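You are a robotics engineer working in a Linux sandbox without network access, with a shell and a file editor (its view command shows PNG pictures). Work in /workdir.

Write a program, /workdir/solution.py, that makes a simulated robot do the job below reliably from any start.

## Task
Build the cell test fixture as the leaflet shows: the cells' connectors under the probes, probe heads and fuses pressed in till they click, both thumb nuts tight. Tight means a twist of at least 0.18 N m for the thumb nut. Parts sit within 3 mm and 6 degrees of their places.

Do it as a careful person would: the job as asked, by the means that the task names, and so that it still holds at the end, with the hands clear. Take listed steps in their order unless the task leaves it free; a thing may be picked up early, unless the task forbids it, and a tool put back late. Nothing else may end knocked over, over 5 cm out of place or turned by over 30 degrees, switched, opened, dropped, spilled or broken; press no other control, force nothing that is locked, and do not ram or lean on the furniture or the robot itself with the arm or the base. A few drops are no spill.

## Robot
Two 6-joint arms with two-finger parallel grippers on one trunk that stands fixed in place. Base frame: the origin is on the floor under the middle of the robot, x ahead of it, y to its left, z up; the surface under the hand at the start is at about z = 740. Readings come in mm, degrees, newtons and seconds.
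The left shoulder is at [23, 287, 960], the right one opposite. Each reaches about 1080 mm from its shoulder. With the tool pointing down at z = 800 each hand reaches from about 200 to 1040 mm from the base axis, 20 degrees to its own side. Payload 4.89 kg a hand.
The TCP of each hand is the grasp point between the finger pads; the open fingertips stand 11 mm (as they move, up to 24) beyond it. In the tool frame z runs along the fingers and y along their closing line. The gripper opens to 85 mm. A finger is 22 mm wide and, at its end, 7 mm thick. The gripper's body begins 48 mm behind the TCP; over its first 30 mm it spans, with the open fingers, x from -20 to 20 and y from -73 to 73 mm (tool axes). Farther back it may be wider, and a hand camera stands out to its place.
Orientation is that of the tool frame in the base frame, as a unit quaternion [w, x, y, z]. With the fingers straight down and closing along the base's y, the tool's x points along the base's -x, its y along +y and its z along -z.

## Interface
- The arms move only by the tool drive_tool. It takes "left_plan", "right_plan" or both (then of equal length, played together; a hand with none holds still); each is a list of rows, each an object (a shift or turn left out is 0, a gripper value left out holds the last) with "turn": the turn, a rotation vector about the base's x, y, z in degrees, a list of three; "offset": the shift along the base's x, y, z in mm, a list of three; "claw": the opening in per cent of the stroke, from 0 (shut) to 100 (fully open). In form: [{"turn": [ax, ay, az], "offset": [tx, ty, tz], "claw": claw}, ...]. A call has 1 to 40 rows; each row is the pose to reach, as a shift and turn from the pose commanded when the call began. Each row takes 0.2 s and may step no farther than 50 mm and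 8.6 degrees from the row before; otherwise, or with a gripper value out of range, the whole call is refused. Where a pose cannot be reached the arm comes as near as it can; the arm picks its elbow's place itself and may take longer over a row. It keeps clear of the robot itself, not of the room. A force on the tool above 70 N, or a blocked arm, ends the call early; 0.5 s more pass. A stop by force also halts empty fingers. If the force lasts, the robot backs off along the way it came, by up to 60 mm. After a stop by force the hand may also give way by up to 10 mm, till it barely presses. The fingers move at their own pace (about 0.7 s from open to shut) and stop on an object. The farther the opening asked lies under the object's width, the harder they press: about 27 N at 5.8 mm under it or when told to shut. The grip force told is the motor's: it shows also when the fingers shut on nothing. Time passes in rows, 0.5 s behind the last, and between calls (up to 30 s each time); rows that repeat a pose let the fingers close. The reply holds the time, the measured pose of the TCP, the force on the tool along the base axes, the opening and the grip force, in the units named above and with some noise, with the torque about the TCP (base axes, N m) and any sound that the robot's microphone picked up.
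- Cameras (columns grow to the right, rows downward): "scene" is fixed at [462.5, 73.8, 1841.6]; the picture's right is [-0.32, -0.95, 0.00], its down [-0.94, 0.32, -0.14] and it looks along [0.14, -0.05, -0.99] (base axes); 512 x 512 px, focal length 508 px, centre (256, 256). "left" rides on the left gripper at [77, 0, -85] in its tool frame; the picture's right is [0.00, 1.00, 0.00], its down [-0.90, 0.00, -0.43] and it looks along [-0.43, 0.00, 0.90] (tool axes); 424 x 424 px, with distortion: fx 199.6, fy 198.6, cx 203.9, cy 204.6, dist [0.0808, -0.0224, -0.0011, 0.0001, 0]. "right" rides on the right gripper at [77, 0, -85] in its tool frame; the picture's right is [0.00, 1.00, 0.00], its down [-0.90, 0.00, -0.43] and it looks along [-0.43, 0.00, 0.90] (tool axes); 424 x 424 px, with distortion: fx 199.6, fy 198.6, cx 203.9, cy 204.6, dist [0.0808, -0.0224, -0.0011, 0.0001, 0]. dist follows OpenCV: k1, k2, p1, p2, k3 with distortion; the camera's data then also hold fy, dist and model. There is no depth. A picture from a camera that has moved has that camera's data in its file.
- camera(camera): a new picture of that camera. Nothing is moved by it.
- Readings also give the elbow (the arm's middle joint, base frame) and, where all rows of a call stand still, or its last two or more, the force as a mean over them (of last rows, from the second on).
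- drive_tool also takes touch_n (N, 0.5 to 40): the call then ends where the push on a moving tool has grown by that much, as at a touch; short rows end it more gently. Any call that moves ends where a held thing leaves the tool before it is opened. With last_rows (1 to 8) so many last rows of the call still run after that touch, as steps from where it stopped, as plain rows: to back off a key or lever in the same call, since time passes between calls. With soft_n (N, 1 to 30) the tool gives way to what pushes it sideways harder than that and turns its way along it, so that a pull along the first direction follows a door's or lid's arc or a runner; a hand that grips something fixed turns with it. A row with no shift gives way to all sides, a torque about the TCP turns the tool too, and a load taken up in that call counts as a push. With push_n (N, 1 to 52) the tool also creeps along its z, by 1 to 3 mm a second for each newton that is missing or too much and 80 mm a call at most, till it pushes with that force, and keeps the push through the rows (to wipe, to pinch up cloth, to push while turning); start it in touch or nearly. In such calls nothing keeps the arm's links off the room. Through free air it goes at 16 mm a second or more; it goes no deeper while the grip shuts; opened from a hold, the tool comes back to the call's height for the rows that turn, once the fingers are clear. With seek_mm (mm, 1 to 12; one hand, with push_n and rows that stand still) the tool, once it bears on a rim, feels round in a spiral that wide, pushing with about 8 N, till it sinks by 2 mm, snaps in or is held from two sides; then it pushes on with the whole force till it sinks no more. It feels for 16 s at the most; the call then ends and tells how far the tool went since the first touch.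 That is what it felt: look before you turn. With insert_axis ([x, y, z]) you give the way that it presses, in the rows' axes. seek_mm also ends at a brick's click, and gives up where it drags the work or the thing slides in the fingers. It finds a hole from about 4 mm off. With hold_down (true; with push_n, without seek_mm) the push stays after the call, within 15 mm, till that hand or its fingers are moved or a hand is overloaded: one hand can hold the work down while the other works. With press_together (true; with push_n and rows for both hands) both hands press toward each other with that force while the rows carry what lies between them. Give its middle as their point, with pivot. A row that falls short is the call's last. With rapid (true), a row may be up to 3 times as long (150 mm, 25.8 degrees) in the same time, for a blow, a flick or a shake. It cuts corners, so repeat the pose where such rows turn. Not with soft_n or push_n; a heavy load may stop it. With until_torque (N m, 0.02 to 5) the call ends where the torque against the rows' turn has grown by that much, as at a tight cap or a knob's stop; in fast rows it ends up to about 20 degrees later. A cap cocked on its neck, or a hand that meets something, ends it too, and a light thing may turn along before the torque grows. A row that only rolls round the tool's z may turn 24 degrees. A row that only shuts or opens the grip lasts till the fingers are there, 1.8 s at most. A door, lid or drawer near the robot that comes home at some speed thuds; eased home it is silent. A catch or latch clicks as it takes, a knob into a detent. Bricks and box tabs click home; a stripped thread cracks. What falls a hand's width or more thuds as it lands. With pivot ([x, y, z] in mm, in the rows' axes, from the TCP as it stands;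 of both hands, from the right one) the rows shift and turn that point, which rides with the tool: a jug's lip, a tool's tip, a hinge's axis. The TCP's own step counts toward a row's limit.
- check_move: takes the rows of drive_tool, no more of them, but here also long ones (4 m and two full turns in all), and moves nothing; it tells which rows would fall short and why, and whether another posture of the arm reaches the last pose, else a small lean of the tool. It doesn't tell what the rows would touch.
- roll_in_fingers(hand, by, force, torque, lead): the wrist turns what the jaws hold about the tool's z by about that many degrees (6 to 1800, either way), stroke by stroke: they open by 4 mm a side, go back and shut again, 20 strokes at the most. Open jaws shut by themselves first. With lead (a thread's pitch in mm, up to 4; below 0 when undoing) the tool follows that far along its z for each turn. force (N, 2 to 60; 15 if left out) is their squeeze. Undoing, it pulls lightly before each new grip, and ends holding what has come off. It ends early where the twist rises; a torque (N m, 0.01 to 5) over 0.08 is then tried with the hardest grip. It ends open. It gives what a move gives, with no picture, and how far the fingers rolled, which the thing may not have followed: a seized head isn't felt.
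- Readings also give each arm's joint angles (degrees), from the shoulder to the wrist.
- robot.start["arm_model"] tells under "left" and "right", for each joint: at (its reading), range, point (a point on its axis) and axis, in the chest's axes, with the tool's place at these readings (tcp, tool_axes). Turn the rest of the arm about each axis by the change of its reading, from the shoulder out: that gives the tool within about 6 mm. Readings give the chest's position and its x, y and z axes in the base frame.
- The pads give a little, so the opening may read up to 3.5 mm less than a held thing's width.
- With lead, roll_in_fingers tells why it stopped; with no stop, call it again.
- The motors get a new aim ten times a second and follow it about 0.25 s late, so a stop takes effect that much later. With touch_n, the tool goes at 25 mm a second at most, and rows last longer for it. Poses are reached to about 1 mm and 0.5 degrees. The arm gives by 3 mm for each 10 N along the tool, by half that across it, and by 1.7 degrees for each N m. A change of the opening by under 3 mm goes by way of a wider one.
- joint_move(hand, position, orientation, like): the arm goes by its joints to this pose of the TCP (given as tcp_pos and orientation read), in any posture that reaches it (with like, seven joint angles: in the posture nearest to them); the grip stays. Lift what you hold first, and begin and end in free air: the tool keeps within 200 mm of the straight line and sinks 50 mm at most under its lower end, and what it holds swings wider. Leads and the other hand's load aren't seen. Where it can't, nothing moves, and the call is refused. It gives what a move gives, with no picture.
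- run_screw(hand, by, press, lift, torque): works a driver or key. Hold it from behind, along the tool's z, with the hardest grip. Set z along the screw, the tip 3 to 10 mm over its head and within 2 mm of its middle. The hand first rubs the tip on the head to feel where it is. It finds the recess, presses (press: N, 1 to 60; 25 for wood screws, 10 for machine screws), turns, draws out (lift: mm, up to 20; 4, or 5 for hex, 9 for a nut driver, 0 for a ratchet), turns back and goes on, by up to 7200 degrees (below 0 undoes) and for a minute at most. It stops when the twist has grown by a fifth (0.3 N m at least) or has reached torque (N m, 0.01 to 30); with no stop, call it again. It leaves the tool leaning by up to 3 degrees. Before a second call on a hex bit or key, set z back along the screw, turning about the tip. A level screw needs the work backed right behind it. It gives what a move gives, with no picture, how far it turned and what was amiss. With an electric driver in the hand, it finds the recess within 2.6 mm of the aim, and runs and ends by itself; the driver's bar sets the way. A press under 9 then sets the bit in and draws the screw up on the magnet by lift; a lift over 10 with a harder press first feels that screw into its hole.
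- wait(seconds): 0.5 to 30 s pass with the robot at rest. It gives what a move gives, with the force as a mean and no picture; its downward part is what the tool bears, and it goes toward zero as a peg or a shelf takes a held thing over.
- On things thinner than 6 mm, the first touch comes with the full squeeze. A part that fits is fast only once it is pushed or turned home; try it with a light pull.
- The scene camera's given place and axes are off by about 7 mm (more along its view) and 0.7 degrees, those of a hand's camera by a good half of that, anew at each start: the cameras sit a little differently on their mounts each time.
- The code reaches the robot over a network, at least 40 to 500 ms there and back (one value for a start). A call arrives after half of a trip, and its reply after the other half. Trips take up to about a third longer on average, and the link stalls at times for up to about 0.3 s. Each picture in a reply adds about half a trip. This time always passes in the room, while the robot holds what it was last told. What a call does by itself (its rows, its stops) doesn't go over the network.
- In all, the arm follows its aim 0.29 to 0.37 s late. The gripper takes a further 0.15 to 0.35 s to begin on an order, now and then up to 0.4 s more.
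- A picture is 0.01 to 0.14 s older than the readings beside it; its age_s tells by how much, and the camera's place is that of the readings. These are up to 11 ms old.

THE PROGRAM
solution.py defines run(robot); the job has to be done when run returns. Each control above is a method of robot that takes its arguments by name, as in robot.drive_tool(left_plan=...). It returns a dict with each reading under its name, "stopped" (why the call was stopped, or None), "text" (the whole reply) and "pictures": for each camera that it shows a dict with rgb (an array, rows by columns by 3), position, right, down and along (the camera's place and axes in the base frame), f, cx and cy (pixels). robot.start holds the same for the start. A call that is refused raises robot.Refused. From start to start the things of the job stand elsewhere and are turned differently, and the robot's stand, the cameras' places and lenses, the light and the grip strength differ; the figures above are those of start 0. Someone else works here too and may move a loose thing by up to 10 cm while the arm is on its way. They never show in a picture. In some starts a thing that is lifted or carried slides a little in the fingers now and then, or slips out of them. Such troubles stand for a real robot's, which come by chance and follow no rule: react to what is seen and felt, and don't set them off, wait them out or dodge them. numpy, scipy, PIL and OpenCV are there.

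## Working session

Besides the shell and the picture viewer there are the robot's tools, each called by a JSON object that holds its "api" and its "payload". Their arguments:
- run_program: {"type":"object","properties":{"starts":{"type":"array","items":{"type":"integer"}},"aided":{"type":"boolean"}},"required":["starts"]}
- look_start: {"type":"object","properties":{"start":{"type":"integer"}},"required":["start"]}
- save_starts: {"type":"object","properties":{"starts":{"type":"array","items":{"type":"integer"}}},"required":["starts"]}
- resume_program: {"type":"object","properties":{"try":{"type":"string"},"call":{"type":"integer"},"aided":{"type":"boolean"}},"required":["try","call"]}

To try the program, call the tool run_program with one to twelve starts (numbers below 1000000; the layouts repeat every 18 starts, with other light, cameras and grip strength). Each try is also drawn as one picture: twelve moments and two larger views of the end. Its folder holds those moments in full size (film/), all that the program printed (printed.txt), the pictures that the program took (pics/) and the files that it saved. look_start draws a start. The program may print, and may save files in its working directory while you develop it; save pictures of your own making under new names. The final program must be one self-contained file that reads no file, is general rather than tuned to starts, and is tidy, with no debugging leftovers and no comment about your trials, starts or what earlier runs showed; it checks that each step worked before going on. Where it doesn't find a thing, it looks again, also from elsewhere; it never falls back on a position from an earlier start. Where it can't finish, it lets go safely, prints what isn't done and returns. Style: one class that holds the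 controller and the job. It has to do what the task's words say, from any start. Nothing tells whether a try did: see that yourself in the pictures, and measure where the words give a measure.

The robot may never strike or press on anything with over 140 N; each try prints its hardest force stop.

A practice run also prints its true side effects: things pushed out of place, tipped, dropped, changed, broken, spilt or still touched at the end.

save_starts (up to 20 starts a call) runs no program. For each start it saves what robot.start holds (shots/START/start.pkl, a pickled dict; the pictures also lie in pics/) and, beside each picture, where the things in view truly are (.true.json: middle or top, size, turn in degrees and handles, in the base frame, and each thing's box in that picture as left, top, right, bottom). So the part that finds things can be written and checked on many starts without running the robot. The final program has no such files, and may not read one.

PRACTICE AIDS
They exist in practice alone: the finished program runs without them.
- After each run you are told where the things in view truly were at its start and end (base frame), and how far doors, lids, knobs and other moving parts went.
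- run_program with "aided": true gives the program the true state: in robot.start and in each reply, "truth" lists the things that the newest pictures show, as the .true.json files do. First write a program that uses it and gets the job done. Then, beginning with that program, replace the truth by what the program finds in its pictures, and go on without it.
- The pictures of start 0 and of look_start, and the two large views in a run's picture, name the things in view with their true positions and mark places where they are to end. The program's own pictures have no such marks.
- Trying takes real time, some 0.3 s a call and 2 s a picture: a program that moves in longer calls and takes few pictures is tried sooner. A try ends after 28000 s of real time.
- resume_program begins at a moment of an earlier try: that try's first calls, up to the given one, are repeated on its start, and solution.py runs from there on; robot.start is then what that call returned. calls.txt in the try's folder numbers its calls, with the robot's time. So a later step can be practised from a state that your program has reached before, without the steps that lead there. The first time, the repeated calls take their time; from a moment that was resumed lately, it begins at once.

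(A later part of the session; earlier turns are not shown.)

```bash
cd /workdir; cat src/c_vision.py src/d_arms.py
```

```text
# ---------------------------------------------------------------- pictures

SWATCHES = {"table": (52, 103, 155), "violet": (62, 106, 196), "brown": (150, 108, 73),
            "green": (77, 168, 102), "scarlet": (208, 68, 66), "pink": (235, 140, 138),
            "gold": (230, 200, 75), "straw": (250, 232, 130), "white": (150, 150, 150)}
BLENDS = {"red": {"scarlet": 1, "pink": 1}, "yellow": {"gold": 1, "straw": 1},
          "brass": {"yellow": 1, "brown": 1, "white": 0.3}, "bore": {"brown": 1, "dark": 1}}
TELLTALES = {"brass": "yellow", "bore": "yellow", "foil": "dark", "label": "white"}
LOOKALIKES = {"brass": ("yellow",), "yellow": ("brass",), "foil": ("dark",), "dark": ("foil", "gap"),
              "white": ("label",), "label": ("white",)}
UNSEEN = 0.3
FOUND = 0.3
FAINT, FAIR, CLEAR = 0.45, 0.55, 0.75


def chroma(colours):
    logs = np.log(colours / colours.mean(-1, keepdims=True) + 0.1)
    return logs - logs.mean(-1, keepdims=True)


def tones_of(rgb):
    """Each pixel's share (0 to 255) in each tone. The table's blue tells the light and the cast."""
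    rgb = cv2.GaussianBlur(np.float32(rgb), (0, 0), 0.6) + 1
    red, green, blue = np.moveaxis(rgb, -1, 0)
    table = rgb[(blue > 1.25 * green) & (green > 1.4 * red) & (blue > 60)]
    if len(table) > 3000:
        rgb = rgb * SWATCHES["table"] / np.median(table, 0)
    swatches = chroma(np.array(list(SWATCHES.values())) + 4.0)
    unlike = ((chroma(rgb + 4)[..., None, :] - swatches) ** 2).sum(-1)
    shares = np.exp((unlike.min(-1, keepdims=True) - unlike) / 0.008)
    tones = dict(zip(SWATCHES, np.moveaxis(shares / shares.sum(-1, keepdims=True), -1, 0)))
    grey, brightness = tones["white"], rgb.mean(-1)
    tones["white"] = grey * np.interp(brightness, [105, 135], [0, 1])
    tones["dark"] = grey * np.interp(brightness, [105, 135], [1, 0])
    tones["foil"] = grey * np.interp(brightness, [90, 220], [1, 0])
    tones["label"] = grey - tones["foil"]
    tones["paper"] = 1 - tones["table"]
    for name, blend in BLENDS.items():
        tones[name] = sum(share * tones[tone] for tone, share in blend.items())
    return {name: np.uint8(255 * shares.clip(0, 1) + 0.5) for name, shares in tones.items()}


def make_view(picture, mount, blockers):
    """A picture with its camera. mount corrects the camera's given pose; blockers hide things."""
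    given = np.eye(4)
    axes = np.array([picture["right"], picture["down"], picture["along"]], float).T
    given[:3, :3], given[:3, 3] = Rotation.from_matrix(axes).as_matrix(), picture["position"]
    rgb = np.asarray(picture["rgb"], np.uint8)
    return SimpleNamespace(
        rgb=rgb, tones=tones_of(rgb), given=given, mount=mount, blockers=blockers,
        focal=np.array([picture["f"], picture.get("fy", picture["f"])]),
        centre=np.array([picture["cx"], picture["cy"]]), dist=picture.get("dist", np.zeros(5)))


def camera_pose(view, mount=None):
    return view.given @ motion(view.mount if mount is None else mount)


def project(view, points, mount=None):
    return pixels_of(view, carry(inverse(camera_pose(view, mount)), points))


def pixels_of(view, local):
    depth = np.maximum(local[..., 2], 1.0)
    a, b = np.clip(local[..., 0] / depth, -1.5, 1.5), np.clip(local[..., 1] / depth, -1.5, 1.5)
    k1, k2, p1, p2 = map(float, view.dist[:4])
    square = a * a + b * b
    scale = 1 + k1 * square + k2 * square * square
    return view.centre + view.focal * np.stack(
        [a * scale + 2 * p1 * a * b + p2 * (square + 2 * a * a),
         b * scale + 2 * p2 * a * b + p1 * (square + 2 * b * b)], -1)


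def fill(canvas, pixels, value):
    outline = cv2.convexHull(np.round(pixels * 16).astype(np.int32))
    cv2.fillConvexPoly(canvas, outline, value, shift=4)


def free_pixels(view, blockers):
    """The part of a picture that neither the hand nor one of the blockers covers."""
    free = np.ones(view.rgb.shape[:2], np.float32)
    for blocks, pose in [*view.blockers, *blockers]:
        for block in blocks:
            fill(free, project(view, carry(pose, hull(block))), 0)
    return cv2.erode(free, np.ones((3, 3)))


# ---------------------------------------------------------------- finding things by their tones


def ground(views, tones, blockers, middle, span, pitch):
    """Maps of the tones on a level square round middle, as the steepest views show them."""
    half = int(span / pitch / 8 + 1) * 8
    spots, coarse = (np.dstack([*np.meshgrid(steps, steps), np.zeros((len(steps),) * 2)]) + middle
                     for steps in (np.arange(0.5 - half, half) * pitch,
                                   np.arange(4 - half, half, 8) * pitch))
    total = np.full(spots.shape[:2], 1e-6, np.float32)
    maps = {tone: UNSEEN * total for tone in tones}
    for view in views:
        away = coarse - camera_pose(view)[:3, 3]
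        pixels, weight = (cv2.resize(values.astype(np.float32), total.shape) for values in
                          (project(view, coarse), (away[..., 2] / length(away)) ** 8))
        weight *= cv2.remap(free_pixels(view, blockers), pixels, None, cv2.INTER_NEAREST)
        total += weight
        for tone in tones:
            maps[tone] += weight / 255 * cv2.remap(view.tones[tone], pixels, None, cv2.INTER_LINEAR)
    return spots, {tone: shares / total for tone, shares in maps.items()}


def table_outline(views, middle, span):
    """The corners of the table top, as far as the views show it."""
    spots, maps = ground(views, ["table"], [], middle, span, 4)
    blue = cv2.erode((maps["table"] > 0.7).astype(np.uint8), np.ones((5, 5)))
    _, labels, sizes, _ = cv2.connectedComponentsWithStats(blue)
    largest = labels == 1 + sizes[1:, cv2.CC_STAT_AREA].argmax()
    return cv2.convexHull(spots[largest][:, :2].astype(np.float32))[:, 0]


def stencils(kind, pose, eye, pitch):
    """For each tone, the weights that score a thing at this pose on the level z = 0.

    The tones of its top count for it, and its main tone counts against it just outside its outline.
    """
    blocks = [block for block in kind.blocks if block.tone]
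    tones = list(dict.fromkeys(block.tone for block in blocks))
    bodies = [carry(pose, hull(block)) for block in blocks]
    shadows = [(eye + (body - eye) * eye[2] / (eye[2] - body[:, 2:]))[:, :2] for body in bodies]
    uppers = [body[:, 2] > body[:, 2].mean() - 0.01 for body in bodies]
    fine, band = pitch / 3, max(5.5, kind.radius / 20)
    half = int((max(np.abs(shadow).max() for shadow in shadows) + band + 4) / pitch)
    size = 2 * half + 1
    labels = np.full((3 * size,) * 2, 255, np.uint8)
    for index in np.argsort([body[:, 2].max() + 0.01 * number * pose[2, 2]
                             for number, body in enumerate(bodies)]):
        corners = shadows[index] / fine + 3 * half + 1
        fill(labels, corners, 254)
        fill(labels, corners[uppers[index]], tones.index(blocks[index].tone))
    areas = {tone: labels == index for index, tone in enumerate(tones)}
    bare = labels == 255
    outside = cv2.distanceTransform(np.uint8(bare | areas.pop("any", False)), cv2.DIST_L2, 3) * fine
    against = bare & (outside > 1.5) & (outside < 1.5 + band) | areas.pop("gap", False)
    weights = {tone: area / np.sqrt(area.sum() + 1) for tone, area in areas.items()}
    total = sum(weight.sum() for weight in weights.values())
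    weights[tones[0]] -= against * weights[tones[0]].sum() / against.sum()
    return {tone: 9 * cv2.resize(weight / total, (size, size), interpolation=cv2.INTER_AREA)
            for tone, weight in weights.items()}


def search(kind, stance, views, blockers, middle, span, outline):
    """The best score (1 at most) and pose of a thing within span of middle and in the outline.

    stance is how it rests, as its pose on the level of middle when it is not turned.
    """
    pitch = max(1.0, span / 270, min(kind.radius / 36, 3.5), np.sqrt(kind.radius * span) / 55)
    period = kind.symmetry if abs(stance[2, 2]) > 0.98 else 360
    yaws = np.arange(0, max(period, 1), min(15, 90 * pitch / kind.radius))
    level = middle + [0, 0, carry(stance, hull(kind.blocks[0]))[:, 2].max()]
    eye = camera_pose(views[0])[:3, 3] - level if len(views) == 1 else np.array([0, 0, 1e4])
    tones = {block.tone for block in kind.blocks} - {None, "gap", "any"}
    spots, maps = ground(views, tones, blockers, level, span + min(kind.radius, 120) + 10, pitch)
    allowed = np.zeros(spots.shape[:2], np.uint8)
    fill(allowed, (outline - spots[0, 0, :2]) / pitch, 1)
    barred = (allowed == 0) | (np.abs(spots - level).max(-1) > span)
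    best = -np.inf, None
    for yaw in yaws:
        pose = shift(z=middle[2] - level[2]) @ turn(z=yaw) @ stance
        scores = sum(cv2.filter2D(maps[tone], -1, weights)
                     for tone, weights in stencils(kind, pose, eye, pitch).items())
        scores[barred] = -1
        place = np.unravel_index(scores.argmax(), scores.shape)
        if scores[place] > best[0]:
            best = scores[place], shift(*spots[place]) @ pose
    return best


# ---------------------------------------------------------------- measuring things by their edges

# A pose, the share of the thing's edge points that the pictures bear out, and their number.
Match = namedtuple("Match", "pose support count")


def trace(view, kind, pose, reach, blockers):
    """Looks for a thing's edges within reach pixels of where they are expected."""
    eye = camera_pose(view)[:3, 3]
    own_eye = carry(inverse(pose), eye)
    step = max(1.0, 2 * length(own_eye) / view.focal[0])
    by_outline = kind.by_outline or abs(pose[2, 2]) < 0.7
    points, ways = (outline_edges if by_outline else face_edges)(kind.blocks, own_eye, step)
    placed = carry(pose, points)
    pixels = project(view, placed)
    seen = ~hidden(points, own_eye, kind.blocks, -0.05)
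    seen &= ((pixels > reach + 3) & (pixels < view.rgb.shape[0] - reach - 4)).all(1)
    for blocks, where in [*view.blockers, *blockers]:
        back = inverse(where)
        seen &= ~hidden(carry(back, placed), carry(back, eye), blocks, 0.5)
    along = project(view, carry(pose, points + 0.1 * ways)) - pixels
    seen &= length(along) > 0.03 * view.focal[0] / length(placed - eye)
    points, pixels, along = points[seen], pixels[seen], along[seen]
    normals = along[:, ::-1] * [1, -1] / length(along)[:, None]
    steps = np.arange(-reach - 1, reach + 1.01, 0.25)
    spots = pixels[:, None] + steps[:, None] * normals[:, None]
    colours = np.stack([map_coordinates(view.rgb[..., channel], spots.T[::-1], float, 1).T
                        for channel in range(3)], -1)
    slope = length(colours[:, 6:] - colours[:, :-6]) / 1.5
    before, middle, after = slope[:, :-2], slope[:, 1:-1], slope[:, 2:]
    offsets = steps[4:-4]
    merit = np.where((middle >= before) & (middle > after) & (middle > 6),
                     np.sqrt(middle) * np.exp(-(offsets / reach) ** 2), 0)
    best = np.arange(len(points)), merit.argmax(1)
    bend = np.minimum(before[best] - 2 * middle[best] + after[best], -1e-6)
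    offset = offsets[best[1]] + 0.125 * (before[best] - after[best]) / bend
    met = merit[best] > 0
    return SimpleNamespace(
        view=view, sought=len(points), points=points[met], normals=normals[met],
        pixels=(pixels + offset[:, None] * normals)[met],
        weights=np.minimum(middle[best] / 40, 1)[met])


def misses(traced, pose, mount=None):
    """How many pixels each traced edge point lies from the thing at this pose."""
    expected = project(traced.view, carry(pose, traced.points), mount)
    return ((expected - traced.pixels) * traced.normals).sum(1)


def slopes(function, values):
    """A function's result and its Jacobian at values."""
    result = function(values)
    return result, np.array([(function(values + nudge) - result) / 1e-3
                             for nudge in 1e-3 * np.eye(len(values))]).T


def fit(kind, pose, views, blockers, spread, reaches=(4, 3, 2, 1.5), axes=np.eye(4)):
    """Moves a pose till the thing's edges lie on those seen.

    spread is how far it may be off: three shifts and three turns, along the given axes.
    """
    frame = axes.copy()
    frame[:3, 3] = carry(pose, kind.middle)
    own = inverse(frame) @ pose
    doubt = np.diag(1 / np.square(np.maximum(spread, 1e-3)))
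    change = np.zeros(6)
    for reach in reaches:
        traces = [trace(view, kind, frame @ motion(change) @ own, reach, blockers) for view in views]
        for _ in range(3):
            errors, jacobian = slopes(lambda values: np.concatenate(
                [misses(traced, frame @ motion(values) @ own) for traced in traces]), change)
            weights = np.concatenate([traced.weights for traced in traces])
            weighted = jacobian.T * weights / (1 + (4 * errors / reach) ** 2)
            change -= np.linalg.solve(weighted @ jacobian + doubt, weighted @ errors + doubt @ change)
    sought = max(sum(traced.sought for traced in traces), 20)
    return Match(frame @ motion(change) @ own, np.sum(np.abs(errors) < 0.8) / sought, sought)


def fit_mount(things, views):
    """Corrects the mount that the views share by things that lie flat on known levels."""
    mount = views[0].mount
    for reach in (9, 7, 5, 4, 3, 2, 2, 1.5):
        traces = [[trace(view, thing.kind, thing.pose, reach, shapes_of(things, thing))
                   for view in views] for thing in things]
        for _ in range(3):
            doubt = 1 / np.square([4, 4, 4, 0.5, 0.5, 0.5] + [10, 10, 5] * len(things))
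            normal, gradient = np.diag(doubt), doubt * np.pad(mount, (0, 3 * len(things)))
            for index, thing in enumerate(things):
                errors, jacobian = slopes(lambda values: np.concatenate(
                    [misses(traced, slid(thing.pose, values[6:]), values[:6])
                     for traced in traces[index]]), np.pad(mount, (0, 3)))
                weights = np.concatenate([traced.weights for traced in traces[index]])
                weighted = jacobian.T * weights / (1 + (4 * errors / reach) ** 2)
                unknowns = np.r_[:6, 6 + 3 * index:9 + 3 * index]
                normal[np.ix_(unknowns, unknowns)] += weighted @ jacobian
                gradient[unknowns] += weighted @ errors
            change = -np.linalg.solve(normal, gradient)
            mount += change[:6]
            for thing, values in zip(things, change[6:].reshape(-1, 3)):
                thing.pose = slid(thing.pose, values)


def slid(pose, values):
    return pose @ shift(*values[:2]) @ turn(z=values[2])


def shapes_of(things, *but):
    return [(thing.kind.blocks, thing.pose) for thing in things
            if thing.pose is not None and not any(thing is other for other in but)]


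# ---------------------------------------------------------------- finding a thing however it lies


def evidence(view, tone, known):
    """How much each pixel speaks for or against a new thing of this tone among the known things."""
    explained, covered = np.zeros((2, *view.rgb.shape[:2]), np.float32)
    for blocks, pose in known:
        for block in blocks:
            pixels = project(view, carry(pose, hull(block)))
            fill(covered, pixels, 1)
            if block.tone in (None, "paper", tone, *LOOKALIKES.get(tone, ())) and (
                    block.top > block.foot or block.tone != "foil"):
                fill(explained, pixels, 1)
    explained, covered = (cv2.dilate(area, np.ones((5, 5))) for area in (explained, covered))
    shares, telltale = view.tones[tone] / 255, view.tones[TELLTALES.get(tone, tone)] / 255
    values = np.where(covered, telltale * (1 - 0.85 * explained) - (1 - shares) / 2, 2 * shares - 1)
    return np.pad(np.where(free_pixels(view, []), values, -0.05), 1, constant_values=-0.05)


def pose_scorer(kind, views, known):
    """A function that tells, for many poses at once, how many mm2 of the views speak for each."""
    points, areas, tones = facets(kind.blocks, max(3.5, kind.radius / 8))
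    names = sorted({tone for tone in tones if tone in views[0].tones})
    toned = np.isin(tones, names)
    points, areas = np.float32(points[toned].T), np.float32(areas[toned].T)
    layers = np.array([names.index(tone) for tone in tones[toned]])
    maps = [np.float32([evidence(view, tone, known) for tone in names]) for view in views]

    def score(poses, least=-1):
        total = np.zeros(len(poses))
        for (view, values), first in product(zip(views, maps), range(0, len(poses), 200)):
            local = np.float32(inverse(camera_pose(view)) @ poses[first:first + 200])
            sight = -np.einsum("pij,pi->pj", local[:, :3, :3], local[:, :3, 3])
            facing = np.maximum(sight / length(sight)[:, None] @ areas, 0)
            pixels = pixels_of(view, np.swapaxes(local[:, :3, :3] @ points + local[:, :3, 3:], 1, 2))
            columns, rows = np.clip(pixels + 1.5, 0, values.shape[1] - 1).astype(int).T
            total[first:first + 200] += (facing * values[layers, rows.T, columns.T].clip(least)).sum(1)
        return total / len(views)

    return score


def climb(kind, score, poses, sizes, level, random):
    """Improves each pose by random steps of the given sizes. Gives the poses and their scores."""
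    middle, spread = kind.middle, kind.body.var(0)
    corners = np.concatenate([hull(block) for block in solids(kind.blocks)])
    for size in sizes:
        steps = size * random.normal(size=(len(poses), 16, 6)) * random.random((len(poses), 16, 6))
        steps[:, 0] = 0
        shifts, turns = np.hsplit(steps.reshape(-1, 6), 2)
        change = np.tile(np.eye(4), (len(shifts), 1, 1))
        change[:, :3, :3] = Rotation.from_rotvec(turns / np.sqrt(spread.sum() - spread)).as_matrix()
        change[:, :3, 3] = middle + shifts - change[:, :3, :3] @ middle
        trials = np.repeat(poses, 16, 0) @ change
        trials[:, 2, 3] = np.maximum(trials[:, 2, 3], level - (trials[:, 2, :3] @ corners.T).min(1))
        scores = score(trials).reshape(-1, 16)
        poses = trials[16 * np.arange(len(poses)) + scores.argmax(1)]
    return poses, scores.max(1)


def likely_poses(kind, score, place, span):
    """Poses within span of a place on the table that the tones speak for, in every stance."""
    random = np.random.default_rng(0)
    turns = np.array([[turn(z=yaw) @ stance @ shift(*-kind.middle) for yaw in range(0, 360, 30)]
                      for stance in kind.stances])
    count = int(np.clip(100 * (span / kind.radius) ** 2, 3000, 20000))
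    spots = place + random.uniform([-span, -span, 2], [span, span, 70], (count, 3))
    poses = random.choice(turns.reshape(-1, 4, 4), count)
    poses[:, :3, 3] += spots
    promise = score(poses, least=0)
    enough, sizes = 0.3 * promise.max(), np.geomspace(0.25 * kind.radius, 1.5, 9)
    for _ in range(6):
        if promise.max() <= enough:
            return
        spot = spots[promise.argmax()]
        promise[length((spots - spot)[:, :2]) < 12 + kind.radius / 2] = 0
        for seeds in shift(*spot) @ turns:
            poses, scores = climb(kind, score, seeds, sizes, place[2], random)
            poses, scores = climb(kind, score, poses[np.argsort(-scores)[:3]],
                                  np.geomspace(3, 0.4, 12), place[2], random)
            yield from poses[scores > 0]


def unrest(kind, pose, known, level):
    """By how much a thing at this pose would float over what is under it, or sink into it."""
    points = carry(pose, kind.body)
    gaps = np.min([gaps_to(blocks, carry(inverse(where), points)) for blocks, where in known], 0)
    gaps[kind.body[:, 2] < min([grip.low for grip in kind.grips], default=0) - 2] *= 0.2
    return abs(min(gaps.min(), points[:, 2].min() - level))


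def recognise(kind, views, known, place, span, guesses):
    """The pose of a thing near a place that its tones and edges bear out best, if any does."""
    score, middle = pose_scorer(kind, views, known), shift(*kind.middle)
    tried, rated = [], [(0, None)]

    def rate(start, tilt, bonus):
        match = fit(kind, start, views, known, [4, 4, 4, tilt, tilt, 15], (5, 4, 3, 2, 1.5))
        if match.support > FAIR and match.count > 50:
            bonus -= 0.04 * max(0, unrest(kind, match.pose, known, place[2]) - 2.5)
            rated.append((match.count * (match.support + bonus - 0.5)
                          + score(match.pose[None])[0] / 20, match.pose))
        return match

    for pose in (*guesses, *likely_poses(kind, score, place, span)):
        for flip in (np.eye(4), ON_TOP, turn(y=180), turn(z=180)):
            start = pose @ middle @ flip @ inverse(middle)
            if any(all(apart(kind, start, other) < (3, 8)) for other in tried):
                continue
            tried.append(start)
            match = rate(start, 15, 0)
            if match.support < 0.4:
                break
            rate(levelled(kind, match.pose), 0, 0.06)
    return max(rated, key=lambda option: option[0])[1]
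# ---------------------------------------------------------------- the arms

SIDES, OTHER = {"left": 1, "right": -1}, {"left": "right", "right": "left"}
ARM_REACH, WRIST_ASIDE, WRIST_LINK, TOOL_LENGTH, JOINT_RADIUS = 805.0, 134.0, 100.0, 242.0, 62.0


def arm_at(shoulder, side, pose):
    """How the arm stands for a tool pose: its heading, its spare reach and its wrist's joints."""
    centre = pose[:3, 3] - TOOL_LENGTH * pose[:3, 2]
    out = centre - shoulder
    aside = np.arcsin(min(1.0, WRIST_ASIDE / length(out[:2])))
    heading = np.arctan2(out[1], out[0]) + side * aside
    across = np.array([-np.sin(heading), np.cos(heading), 0])
    link = np.cross(pose[:3, 2], across)
    first = centre - WRIST_LINK * link / length(link)
    forearm = first + side * WRIST_ASIDE * across
    return SimpleNamespace(heading=np.degrees(heading), joints=np.array([centre, first, forearm]),
                           spare=ARM_REACH - length(forearm - shoulder))


def coordinates(pose, heading):
    """A tool pose as place, lean and spin, the spin within half a turn of the arm's heading."""
    lean = np.cross([0, 0, -1], pose[:3, 2])
    lean *= tilt_of(-pose[:3, 2]) / max(length(lean), 1e-9)
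    spin = yaw_of(turn(*-lean) @ pose @ DOWN)
    return np.r_[pose[:3, 3], lean[:2], heading + wrapped(spin - heading)]


def tool_pose(values):
    return shift(*values[:3]) @ turn(*values[3:5]) @ turn(z=values[5]) @ DOWN


def grasp_on(kind, grip, flip, angle, stances):
    """The tool's pose in a part's frame, as deep as the floor under each of the stances allows.

    The hand is turned by flip about the part's axis, and leans by angle about its closing line.
    """
    middle = carry(turn(z=grip.direction - 90), [grip.along, 0, grip.z])
    axes = turn(z=grip.direction + flip - 90) @ turn(y=angle) @ DOWN
    ups = [stance[2, :3] for stance in stances]
    aside = np.clip(12 * np.mean(ups, 0) @ axes[:3, 0], -6, 6)
    depth = 6.0
    for up in ups:
        floor = (kind.body @ up).min() + (grip.low if up[2] > 0.9 else min(grip.low, 1.5))
        slope = up @ axes[:3, 0]
        room = up @ middle + aside * slope - PAD_HALF * abs(slope) - floor
        depth = min(depth, room / max(-up @ axes[:3, 2], 0.1))
    return shift(*middle) @ axes @ shift(aside, 0, depth - fingertip(grip.width))


def fits_hand(kind, grip, grasp):
    """Whether nothing of a part but what lies between the fingers comes near the hand."""
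    return distance(hand_shape(grip.width + 12), carry(inverse(grasp), kind.body)) > 1


def standoff(kind, grip, grasp):
    """How far the hand must back off from a grasp for its fingertips to be clear of the part."""
    points = carry(inverse(grasp), kind.body)
    return fingertip(grip.width) - points[np.abs(points[:, 0]) < 2 * PAD_HALF, 2].min() + 8
```

```bash
cd /workdir; sed -n 1,430p src/e_job.py
```

```text
# ---------------------------------------------------------------- the job

# Each step: the kind of part, its seat on the base, and how far above the seat it first meets it.
STEPS = [
    (LONG_NEST, shift(-45, 9.5, PLATE), 7), (SHORT_NEST, shift(22.6, 24.5, PLATE), 7),
    (LONG_CELL, shift(-45, 9.5, PLATE + NEST_FLOOR) @ turn(z=90), 5),
    (SHORT_CELL, shift(22.6, 24.5, PLATE + NEST_FLOOR) @ turn(z=90), 5),
    *((SLEEVE, shift(side * POST_X, POST_Y, PLATE), 54) for side in SIGNS),
    (BAR, shift(0, POST_Y, PLATE + 26), 28),
    *((HEAD, shift(side * WINDOW_X, POST_Y, PLATE + 14), 22) for side in SIGNS),
    *((BUSH, shift(side * POST_X, POST_Y, PLATE + 36), 18) for side in SIGNS),
    *((NUT, shift(side * POST_X, POST_Y, PLATE + 46), 8) for side in SIGNS),
    *((kind, shift(x, SOCKET_Y, SOCKET_TOP - 12), 12)
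      for kind, x in zip((RED_FUSE, YELLOW_FUSE), SOCKET_XS)),
]
CELLS, PLUGS = (LONG_CELL, SHORT_CELL), (HEAD, RED_FUSE, YELLOW_FUSE)
FASTENED = (*PLUGS, NUT)
NUT_TORQUE, NUT_LEAD = 0.32, 1.25

BENCH_MIDDLE, BENCH_SPAN = (720.0, 0.0), 640
NEAR_VIEWS = [(560, 430, 0), (560, 130, 0)]
FAR_VIEWS = [(820, 80, -90), (800, 400, 90), (740, 330, 0)]
RELAYS = [(560, 0), (450, 120), (450, -120), (700, 0)]
MEETING, MEETING_HEADING = (520, 0, 250), -52
GIVE = 0.47
STEEP, LEVEL = (0, 63), (68, 112)

# Where a part may be put: on which thing (None for the table or the other hand), its poses there,
# how far above them it first meets something, how the hand may lean, and what each pose costs.
Place = namedtuple("Place", "anchor poses entry leans costs", defaults=(0,))

# A way to take a part: the hand, how far it opens, the part's pose and the tool's pose in it.
Move = namedtuple("Move", "hand grip opening source grasp")


def placed(place, pose):
    return place.anchor.pose @ pose if place.anchor else pose


class Setback(Exception):
    """A step did not work out, but may be tried again."""


class FixtureBuilder:
    """Drives the two arms, keeps track of the things on the table and builds the fixture."""

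    def __init__(self, robot):
        self.robot = robot
        self.reading = robot.start
        chest, model = np.array(robot.start["chest position"]), robot.start["arm_model"]
        self.shoulders = {hand: chest + model[hand]["point"][0] for hand in SIDES}
        self.aims = {hand: self.tool(hand) for hand in SIDES}
        self.mounts = {hand: np.zeros(6) for hand in SIDES}
        self.levels = dict.fromkeys(SIDES, 740.0)
        self.hand = "left"
        self.held = None
        self.sunk = 0.0
        self.clicked = False
        self.mishaps = []
        self.views = []
        self.outline = None
        self.base, self.leaflet, self.holder, self.rest = (
            SimpleNamespace(kind=kind, pose=None, last=None)
            for kind in (BASE, LEAFLET, HOLDER, CELL_REST))
        self.parts = [SimpleNamespace(kind=kind, pose=None, last=None, seat=seat, entry=entry,
                                      fitted=False) for kind, seat, entry in STEPS]
        self.things = [self.base, self.leaflet, self.holder, self.rest, *self.parts]

    # ------------------------------------------------------------ readings and plain moves

    def tool(self, hand=None):
        hand = hand or self.hand
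        pose = shift(*self.reading[f"{hand}_tcp_pos"])
        w, x, y, z = self.reading[f"{hand}_orientation"]
        pose[:3, :3] = Rotation.from_quat([x, y, z, w]).as_matrix()
        return pose

    def opening(self):
        return self.reading[f"{self.hand}_width"]

    def level(self):
        return self.levels[self.hand]

    def on_table(self, point):
        return np.array([*point[:2], self.level()])

    def aim(self):
        """The best guess of the commanded pose.

        Every move lands with a little scatter, and a push leaves the command under the tool.
        """
        aim, tool = self.aims[self.hand], self.tool()
        near = length((aim - tool)[:3, 3]) < 4
        return shift(z=-self.sunk) @ (between(aim, tool, 0.5) if near else tool)

    def mishap(self, pose, text):
        """A setback that speaks against working at this tool pose again."""
        self.mishaps.append(pose)
        return Setback(text)

    def lose(self, part, point):
        """Notes that a part has to be looked for, near a point."""
        part.pose, part.last = None, point

    def drive(self, rows, **options):
        self.reading = self.robot.drive_tool(**{f"{self.hand}_plan": rows}, **options)
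        self.clicked |= any(sound in self.reading["text"] for sound in ("snap", "click"))
        if self.held and self.opening() < self.held.width - 6:
            self.lose(self.held.part, carry(self.tool() @ self.held.pose, self.held.kind.middle))
            self.held, self.sunk, self.aims[self.hand] = None, 0.0, self.tool()
            raise Setback("it slipped out of the fingers")
        return self.reading["stopped"]

    def arm(self, pose, hand=None):
        hand = hand or self.hand
        return arm_at(self.shoulders[hand], SIDES[hand], pose)

    def sweep(self, start, goal):
        """The poses of a straight move that keeps the wrist within its range."""
        one, two = (coordinates(pose, self.arm(pose).heading) for pose in (start, goal))
        step = two - one
        count = int(max(length(step[:3]) / 40, (length(step[3:5]) + abs(step[5])) / 7.5)) + 1
        return [tool_pose(one + step * (index + 1) / count) for index in range(count)]

    def move(self, goal, **options):
        """Goes straight to a pose. Gives the reason if it was stopped."""
        start, self.sunk = self.aim(), 0.0
        poses = self.sweep(start, goal)
        for first in range(0, len(poses), 22):
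            leg = poses[first:first + 22]
            stopped = self.drive([{"offset": (pose - start)[:3, 3].tolist(),
                                   "turn": turn_between(start, pose).tolist()}
                                  for pose in leg + leg[-1:]], **options)
            start = self.aims[self.hand] = self.tool() if stopped else leg[-1]
            if stopped:
                return stopped
        return None

    def go(self, goal):
        stopped, tool = self.move(goal), self.tool()
        if stopped or length((tool - goal)[:3, 3]) > 15 or length(turn_between(tool, goal)) > 8:
            raise self.mishap(goal, f"a move fell short ({stopped})")

    def settle(self, goal, points, tolerance):
        """Repeats small moves till these points of the tool frame are where the goal has them."""
        for attempt in range(12):
            error = np.abs(carry(self.tool(), points) - carry(goal, points))
            limit = np.array(tolerance) * (1 + attempt / 8)
            if length(error[:, :2]).max() < limit[0] and error[:, 2].max() < limit[1]:
                return
            if self.move(shift(z=limit[1] * 0.5 * (-1) ** attempt) @ goal, touch_n=6):
                return

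    def grip(self, opening):
        if abs(opening - self.opening()) > 3 or self.reading[f"{self.hand}_grasp_force"] > 5:
            self.drive([{"claw": float(np.clip(100 * opening / STROKE, 0, 100))}] * 2)

    def push(self, force, rows, way=(0, 0, 0), **options):
        """Creeps down till the hand pushes with this force, and along a way. Gives how deep."""
        height = self.tool()[2, 3]
        self.drive([{"offset": (np.array(way) * (row + 1) / rows).tolist()} for row in range(rows)],
                   push_n=force, insert_axis=[0, 0, -1], **options)
        self.aims[self.hand] = self.tool()
        self.sunk = GIVE * max(0.0, self.reading[f"{self.hand}_force"][2])
        return height - self.tool()[2, 3]

    # ------------------------------------------------------------ moves among the things

    def obstacles(self, *but):
        but += (self.held.part,) if self.held else ()
        return np.concatenate([np.zeros((0, 3))] + [
            carry(thing.pose, thing.kind.body) for thing in self.things
            if thing.pose is not None and not any(thing is other for other in but)])

    def clearance(self, pose, opening, points, hand=None, loaded=True):
        """How near the hand, its wrist and what it holds come to these points or the table."""
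        joints = self.arm(pose, hand).joints
        local = carry(inverse(pose), points)
        near = local[length(local) < 170]
        high = points[points[:, 2] > joints[:, 2].min() - JOINT_RADIUS - 40]
        gaps = [distance(hand_shape(opening), near),
                distance(CAMERA_SHAPE, local[local[:, 2] < -20]),
                carry(pose, CAMERA_CORNERS)[:, 2].min() - self.level(),
                joints[:, 2].min() - self.level() - JOINT_RADIUS,
                *(length(high - joint).min(initial=np.inf) - JOINT_RADIUS for joint in joints)]
        if self.held and loaded:
            gaps.append(distance(self.held.kind.blocks, carry(inverse(self.held.pose), near)))
        return min(gaps)

    def reachable(self, pose):
        """The pose, drawn toward the shoulder as far as it is out of reach."""
        for _ in range(80):
            if self.arm(pose).spare > -6:
                break
            inward = (self.shoulders[self.hand] - pose[:3, 3])[:2]
            pose = shift(*5 * inward / length(inward)) @ pose
        return pose

    def above(self, pose, opening=0.0):
        """The lowest pose over this one at which the hand and its load are well clear."""
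        opening, points = max(opening, self.opening()), self.obstacles()
        lowest = lowest_of_hand(pose, opening)
        if self.held:
            lowest = min(lowest, carry(pose @ self.held.pose, self.held.kind.body)[:, 2].min())
        for rise in max(0.0, self.level() + 55 - lowest) + np.arange(0, 260, 8):
            raised = self.reachable(shift(z=rise) @ pose)
            if self.clearance(raised, opening, points) > 16:
                return raised
        raise self.mishap(pose, "there is no room for the hand")

    def rise(self):
        goal = self.above(self.tool())
        if length((goal - self.tool())[:3, 3]) > 5:
            self.go(goal)

    def travel(self, goal):
        """Goes to a pose in free air, over or round what stands between."""
        self.rise()
        start, points = self.tool(), self.obstacles()
        floor = max(start[2, 3], goal[2, 3])
        for back, rise in product((0, 100, 200), (0, 25, 50, 80, 130)):
            ends = [self.reachable(shift(-back, 0, floor + rise - pose[2, 3]) @ pose)
                    for pose in (start, goal)]
            corners = [start, *ends, goal]
            if back + rise == 0 and abs(start[2, 3] - goal[2, 3]) < 25:
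                corners = [start, goal]
            poses = [pose for pair in zip(corners, corners[1:]) for pose in self.sweep(*pair)[:-1]]
            if all(self.clearance(pose, self.opening(), points) > 12 for pose in poses):
                for corner, following in zip(corners[1:], corners[2:]):
                    if all(length((corner - end)[:3, 3]) > 8 for end in (self.tool(), following)):
                        self.go(corner)
                self.go(goal)
                return
        raise self.mishap(goal, "there is no free way for the hand")

    def park(self):
        self.travel(shift(430, 480 * SIDES[self.hand], self.level() + 280) @ DOWN)

    def use(self, hand):
        if hand != self.hand:
            self.park()
            self.hand = hand

    def hands(self):
        """The hands that are free to work, the one in use first."""
        return [self.hand] if self.held else [self.hand, OTHER[self.hand]]

    # ------------------------------------------------------------ looking

    def look(self):
        picture = self.robot.camera(camera=self.hand)["pictures"][self.hand]
        blockers = [(hand_shape(self.opening()), self.tool())]
        if self.held:
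            blockers.append((self.held.kind.blocks, self.tool() @ self.held.pose))
        return make_view(picture, self.mounts[self.hand], blockers)

    def look_round(self, place, stations):
        """Pictures of a place from several sides; each station is a spin and a height."""
        self.rise()
        if not self.held:
            self.grip(STROKE)
        heading, views = self.arm(shift(*place) @ DOWN).heading, []
        for spin, height in stations:
            pose = shift(*place[:2], self.level() + height) @ turn(z=heading + spin) @ DOWN
            self.travel(self.above(pose))
            views.append(self.look())
        return views

    def scan(self, spots):
        """Takes pictures of the table from above with both hands."""
        for hand in self.hands():
            self.use(hand)
            for x, y, yaw in spots:
                side = SIDES[hand]
                pose = shift(x, y * side, self.level() + 220) @ turn(z=yaw * side) @ DOWN
                if self.clearance(pose, STROKE, self.obstacles()) > 30:
                    self.travel(self.reachable(pose))
                    self.grip(STROKE)
                    self.views.append(self.look())
            spots = spots[::-1]

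    def blockers(self, thing):
        """The shapes that may hide a thing, or be taken for it."""
        but = [thing, self.held.part] if self.held else [thing]
        return shapes_of(self.things, *but)

    def masks(self, thing, height):
        """Those parts of the blockers that rise above the level on which a thing rests."""
        floor = height + 2 if height > self.level() + 2 else -np.inf
        return [([block for block in blocks if carry(pose, hull(block))[:, 2].max() > floor], pose)
                for blocks, pose in self.blockers(thing)]

    def spot(self, thing):
        """Looks for an upright thing all over the table in the pictures of the scans."""
        middle, span = self.on_table(BENCH_MIDDLE), BENCH_SPAN
        if thing.kind in CELLS and self.rest.pose is not None:
            along = CELL_REST_X if thing.kind is LONG_CELL else -CELL_REST_X
            middle, span = carry(self.rest.pose, [along, 0, CELL_REST_TOP]), 25
        score, pose = search(thing.kind, np.eye(4), self.views, self.masks(thing, middle[2]),
                             middle, span, self.outline)
        thing.pose = pose if score > FOUND else None

    def survey(self):
        """Finds the things on the table and calibrates both hands."""
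        self.views = []
        self.park()
        self.hand = OTHER[self.hand]
        for spots in (NEAR_VIEWS, FAR_VIEWS):
            self.scan(spots)
            self.outline = table_outline(self.views, self.on_table(BENCH_MIDDLE), BENCH_SPAN + 60)
            self.leaflet.pose = None
            self.spot(self.base)
            self.spot(self.leaflet)
        if self.base.pose is None:
            self.seek(self.base)
        large = [part for part in self.parts if part.kind.radius > 25]
        for thing in (self.holder, self.rest, *large):
            self.spot(thing)
        for hand in self.hands():
            self.use(hand)
            self.calibrate()
        for kind in (*PLUGS, SLEEVE, NUT, BUSH):
            for part in self.parts:
                if part.kind is kind:
                    self.spot(part)
        return True

    def free_spot(self, near, room, *but):
        """The place closest to near that has bare table all round it."""
        middle = self.on_table(near)
        spots, maps = ground(self.views, ["table"], [], middle, 350, 5)
        free = np.uint8(maps["table"] > 0.8)
        for x, y, _ in (self.obstacles(*but) - spots[0, 0]) / 5:
            cv2.circle(free, (round(x), round(y)), 1, 0, -1)
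        gaps = 5 * cv2.distanceTransform(np.pad(free, 1), cv2.DIST_L2, 5)[1:-1, 1:-1]
        cost = length(spots - middle) + 20 * np.maximum(room - gaps, 0)
        return spots[np.unravel_index(cost.argmin(), cost.shape)]

    def calibrate(self):
        """Feels the table's height, and measures how the hand's camera sits on its mount."""
        shoulder = self.shoulders[self.hand]
        place = min((thing.pose[:3, 3] for thing in (self.base, self.holder)
                     if thing.pose is not None), key=lambda point: length(point - shoulder))
        spot = self.free_spot(place + 0.1 * (shoulder - place), 60)
        self.grip(0)
        self.travel(shift(*spot) @ shift(z=130) @ DOWN)
        self.go(shift(z=-75) @ self.tool())
        self.push(4, 28)
        if self.push(4, 5) > 0.5 and self.push(4, 20) > 20:
            raise Setback("the table is not where it should be")
        self.levels[self.hand] = self.tool()[2, 3] - fingertip(0)
        self.go(shift(z=110) @ self.tool())
        views = self.look_round(place, ((-135, 130), (-45, 170), (45, 130), (135, 170)))
        near = [thing for thing in (self.base, self.holder, *self.parts) if thing.pose is not None
                and not thing.kind.by_outline and length(thing.pose[:3, 3] - place) < 220]
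        for thing in near:
            thing.pose[2, 3] = self.level()
        fit_mount(near, views)
        self.views += views

    def measure(self, thing, pose, view, depth=1.0):
        """Fits a thing's edges in a view, starting from a pose."""
        spins_unseen = not thing.kind.symmetry and abs(pose[2, 2]) > 0.99
        spread = [4, 4, depth, 0, 0, 0 if spins_unseen else 8]
        return fit(thing.kind, pose, [view], self.blockers(thing), spread)

    def sight(self, thing, view):
        """Measures a thing anew, round where it was. Gives by how much it has shifted and turned."""
        kind, before = thing.kind, thing.pose
        stance = rested(kind, before)
        middle = (before - stance)[:3, 3]
        best = self.measure(thing, before, view)
        for span, enough in ((20, CLEAR), (130, FAIR)):
            if best.support < enough:
                score, pose = search(kind, stance, [view], self.masks(thing, middle[2]), middle,
                                     span, self.outline)
                match = self.measure(thing, pose, view)
                if score > FOUND and match.support > best.support + 0.05:
                    best = match
        change = apart(kind, before, best.pose)
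        if best.support < (FAINT if all(change < (3, 6)) else FAIR + 0.05):
            return None
        self.update(thing, nearest(kind, best.pose, before))
        return change

    def update(self, thing, pose):
        if thing is self.base:
            for part in self.parts:
                if part.fitted:
                    part.pose = pose @ inverse(thing.pose) @ part.pose
        thing.pose = pose

    def locate(self, thing, point, spin=0):
        """Looks for a thing near a point from three sides, however it lies. Tells if it is there."""
        kind, place = thing.kind, self.on_table(point)
        height = max(100, 1.5 * kind.radius) + abs(spin)
        pose = shift(*place) @ shift(z=height) @ DOWN
        self.use(max(self.hands(), key=lambda hand: min(self.arm(pose, hand).spare, 0)))
        views = self.look_round(place, [(side + spin, height) for side in (-120, 0, 120)])
        known = self.blockers(thing)
        guesses = [search(kind, np.eye(4), views, known, place, 170, self.outline)[1]]
        if kind.grips:
            guesses.append(self.base.pose @ thing.seat)
        pose = recognise(kind, views, known, place, 170, guesses)
        if pose is not None:
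            self.update(thing, pose)
        return pose is not None

    def seek(self, thing):
        """Looks for a thing where it was last, and then all over the table."""
        if thing.last is not None and any(self.locate(thing, thing.last, spin) for spin in (0, 40)):
            return
        self.views, tried = [], []
        self.scan(NEAR_VIEWS + FAR_VIEWS)
        for _ in range(3):
            found = [search(thing.kind, rested(thing.kind, stance), self.views,
                            self.blockers(thing) + tried, self.on_table(BENCH_MIDDLE), BENCH_SPAN,
                            self.outline) for stance in thing.kind.stances]
            point = self.on_table(max(found, key=lambda option: option[0])[1][:3, 3])
            if self.locate(thing, point):
                return
            tried.append(([disc(0, 0, 200, 0, 1)], shift(*point)))
        raise Setback("it is not to be found")

    # ------------------------------------------------------------ choosing a grasp and a place

    def strain(self, hand, pose, rise, leans):
        """What a tool pose costs the arm; infinite where it cannot take it and rise from it."""
        tilt = tilt_of(-pose[:3, 2])
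        outward = leans is LEVEL and pose[1, 2] * SIDES[hand] > 0
```

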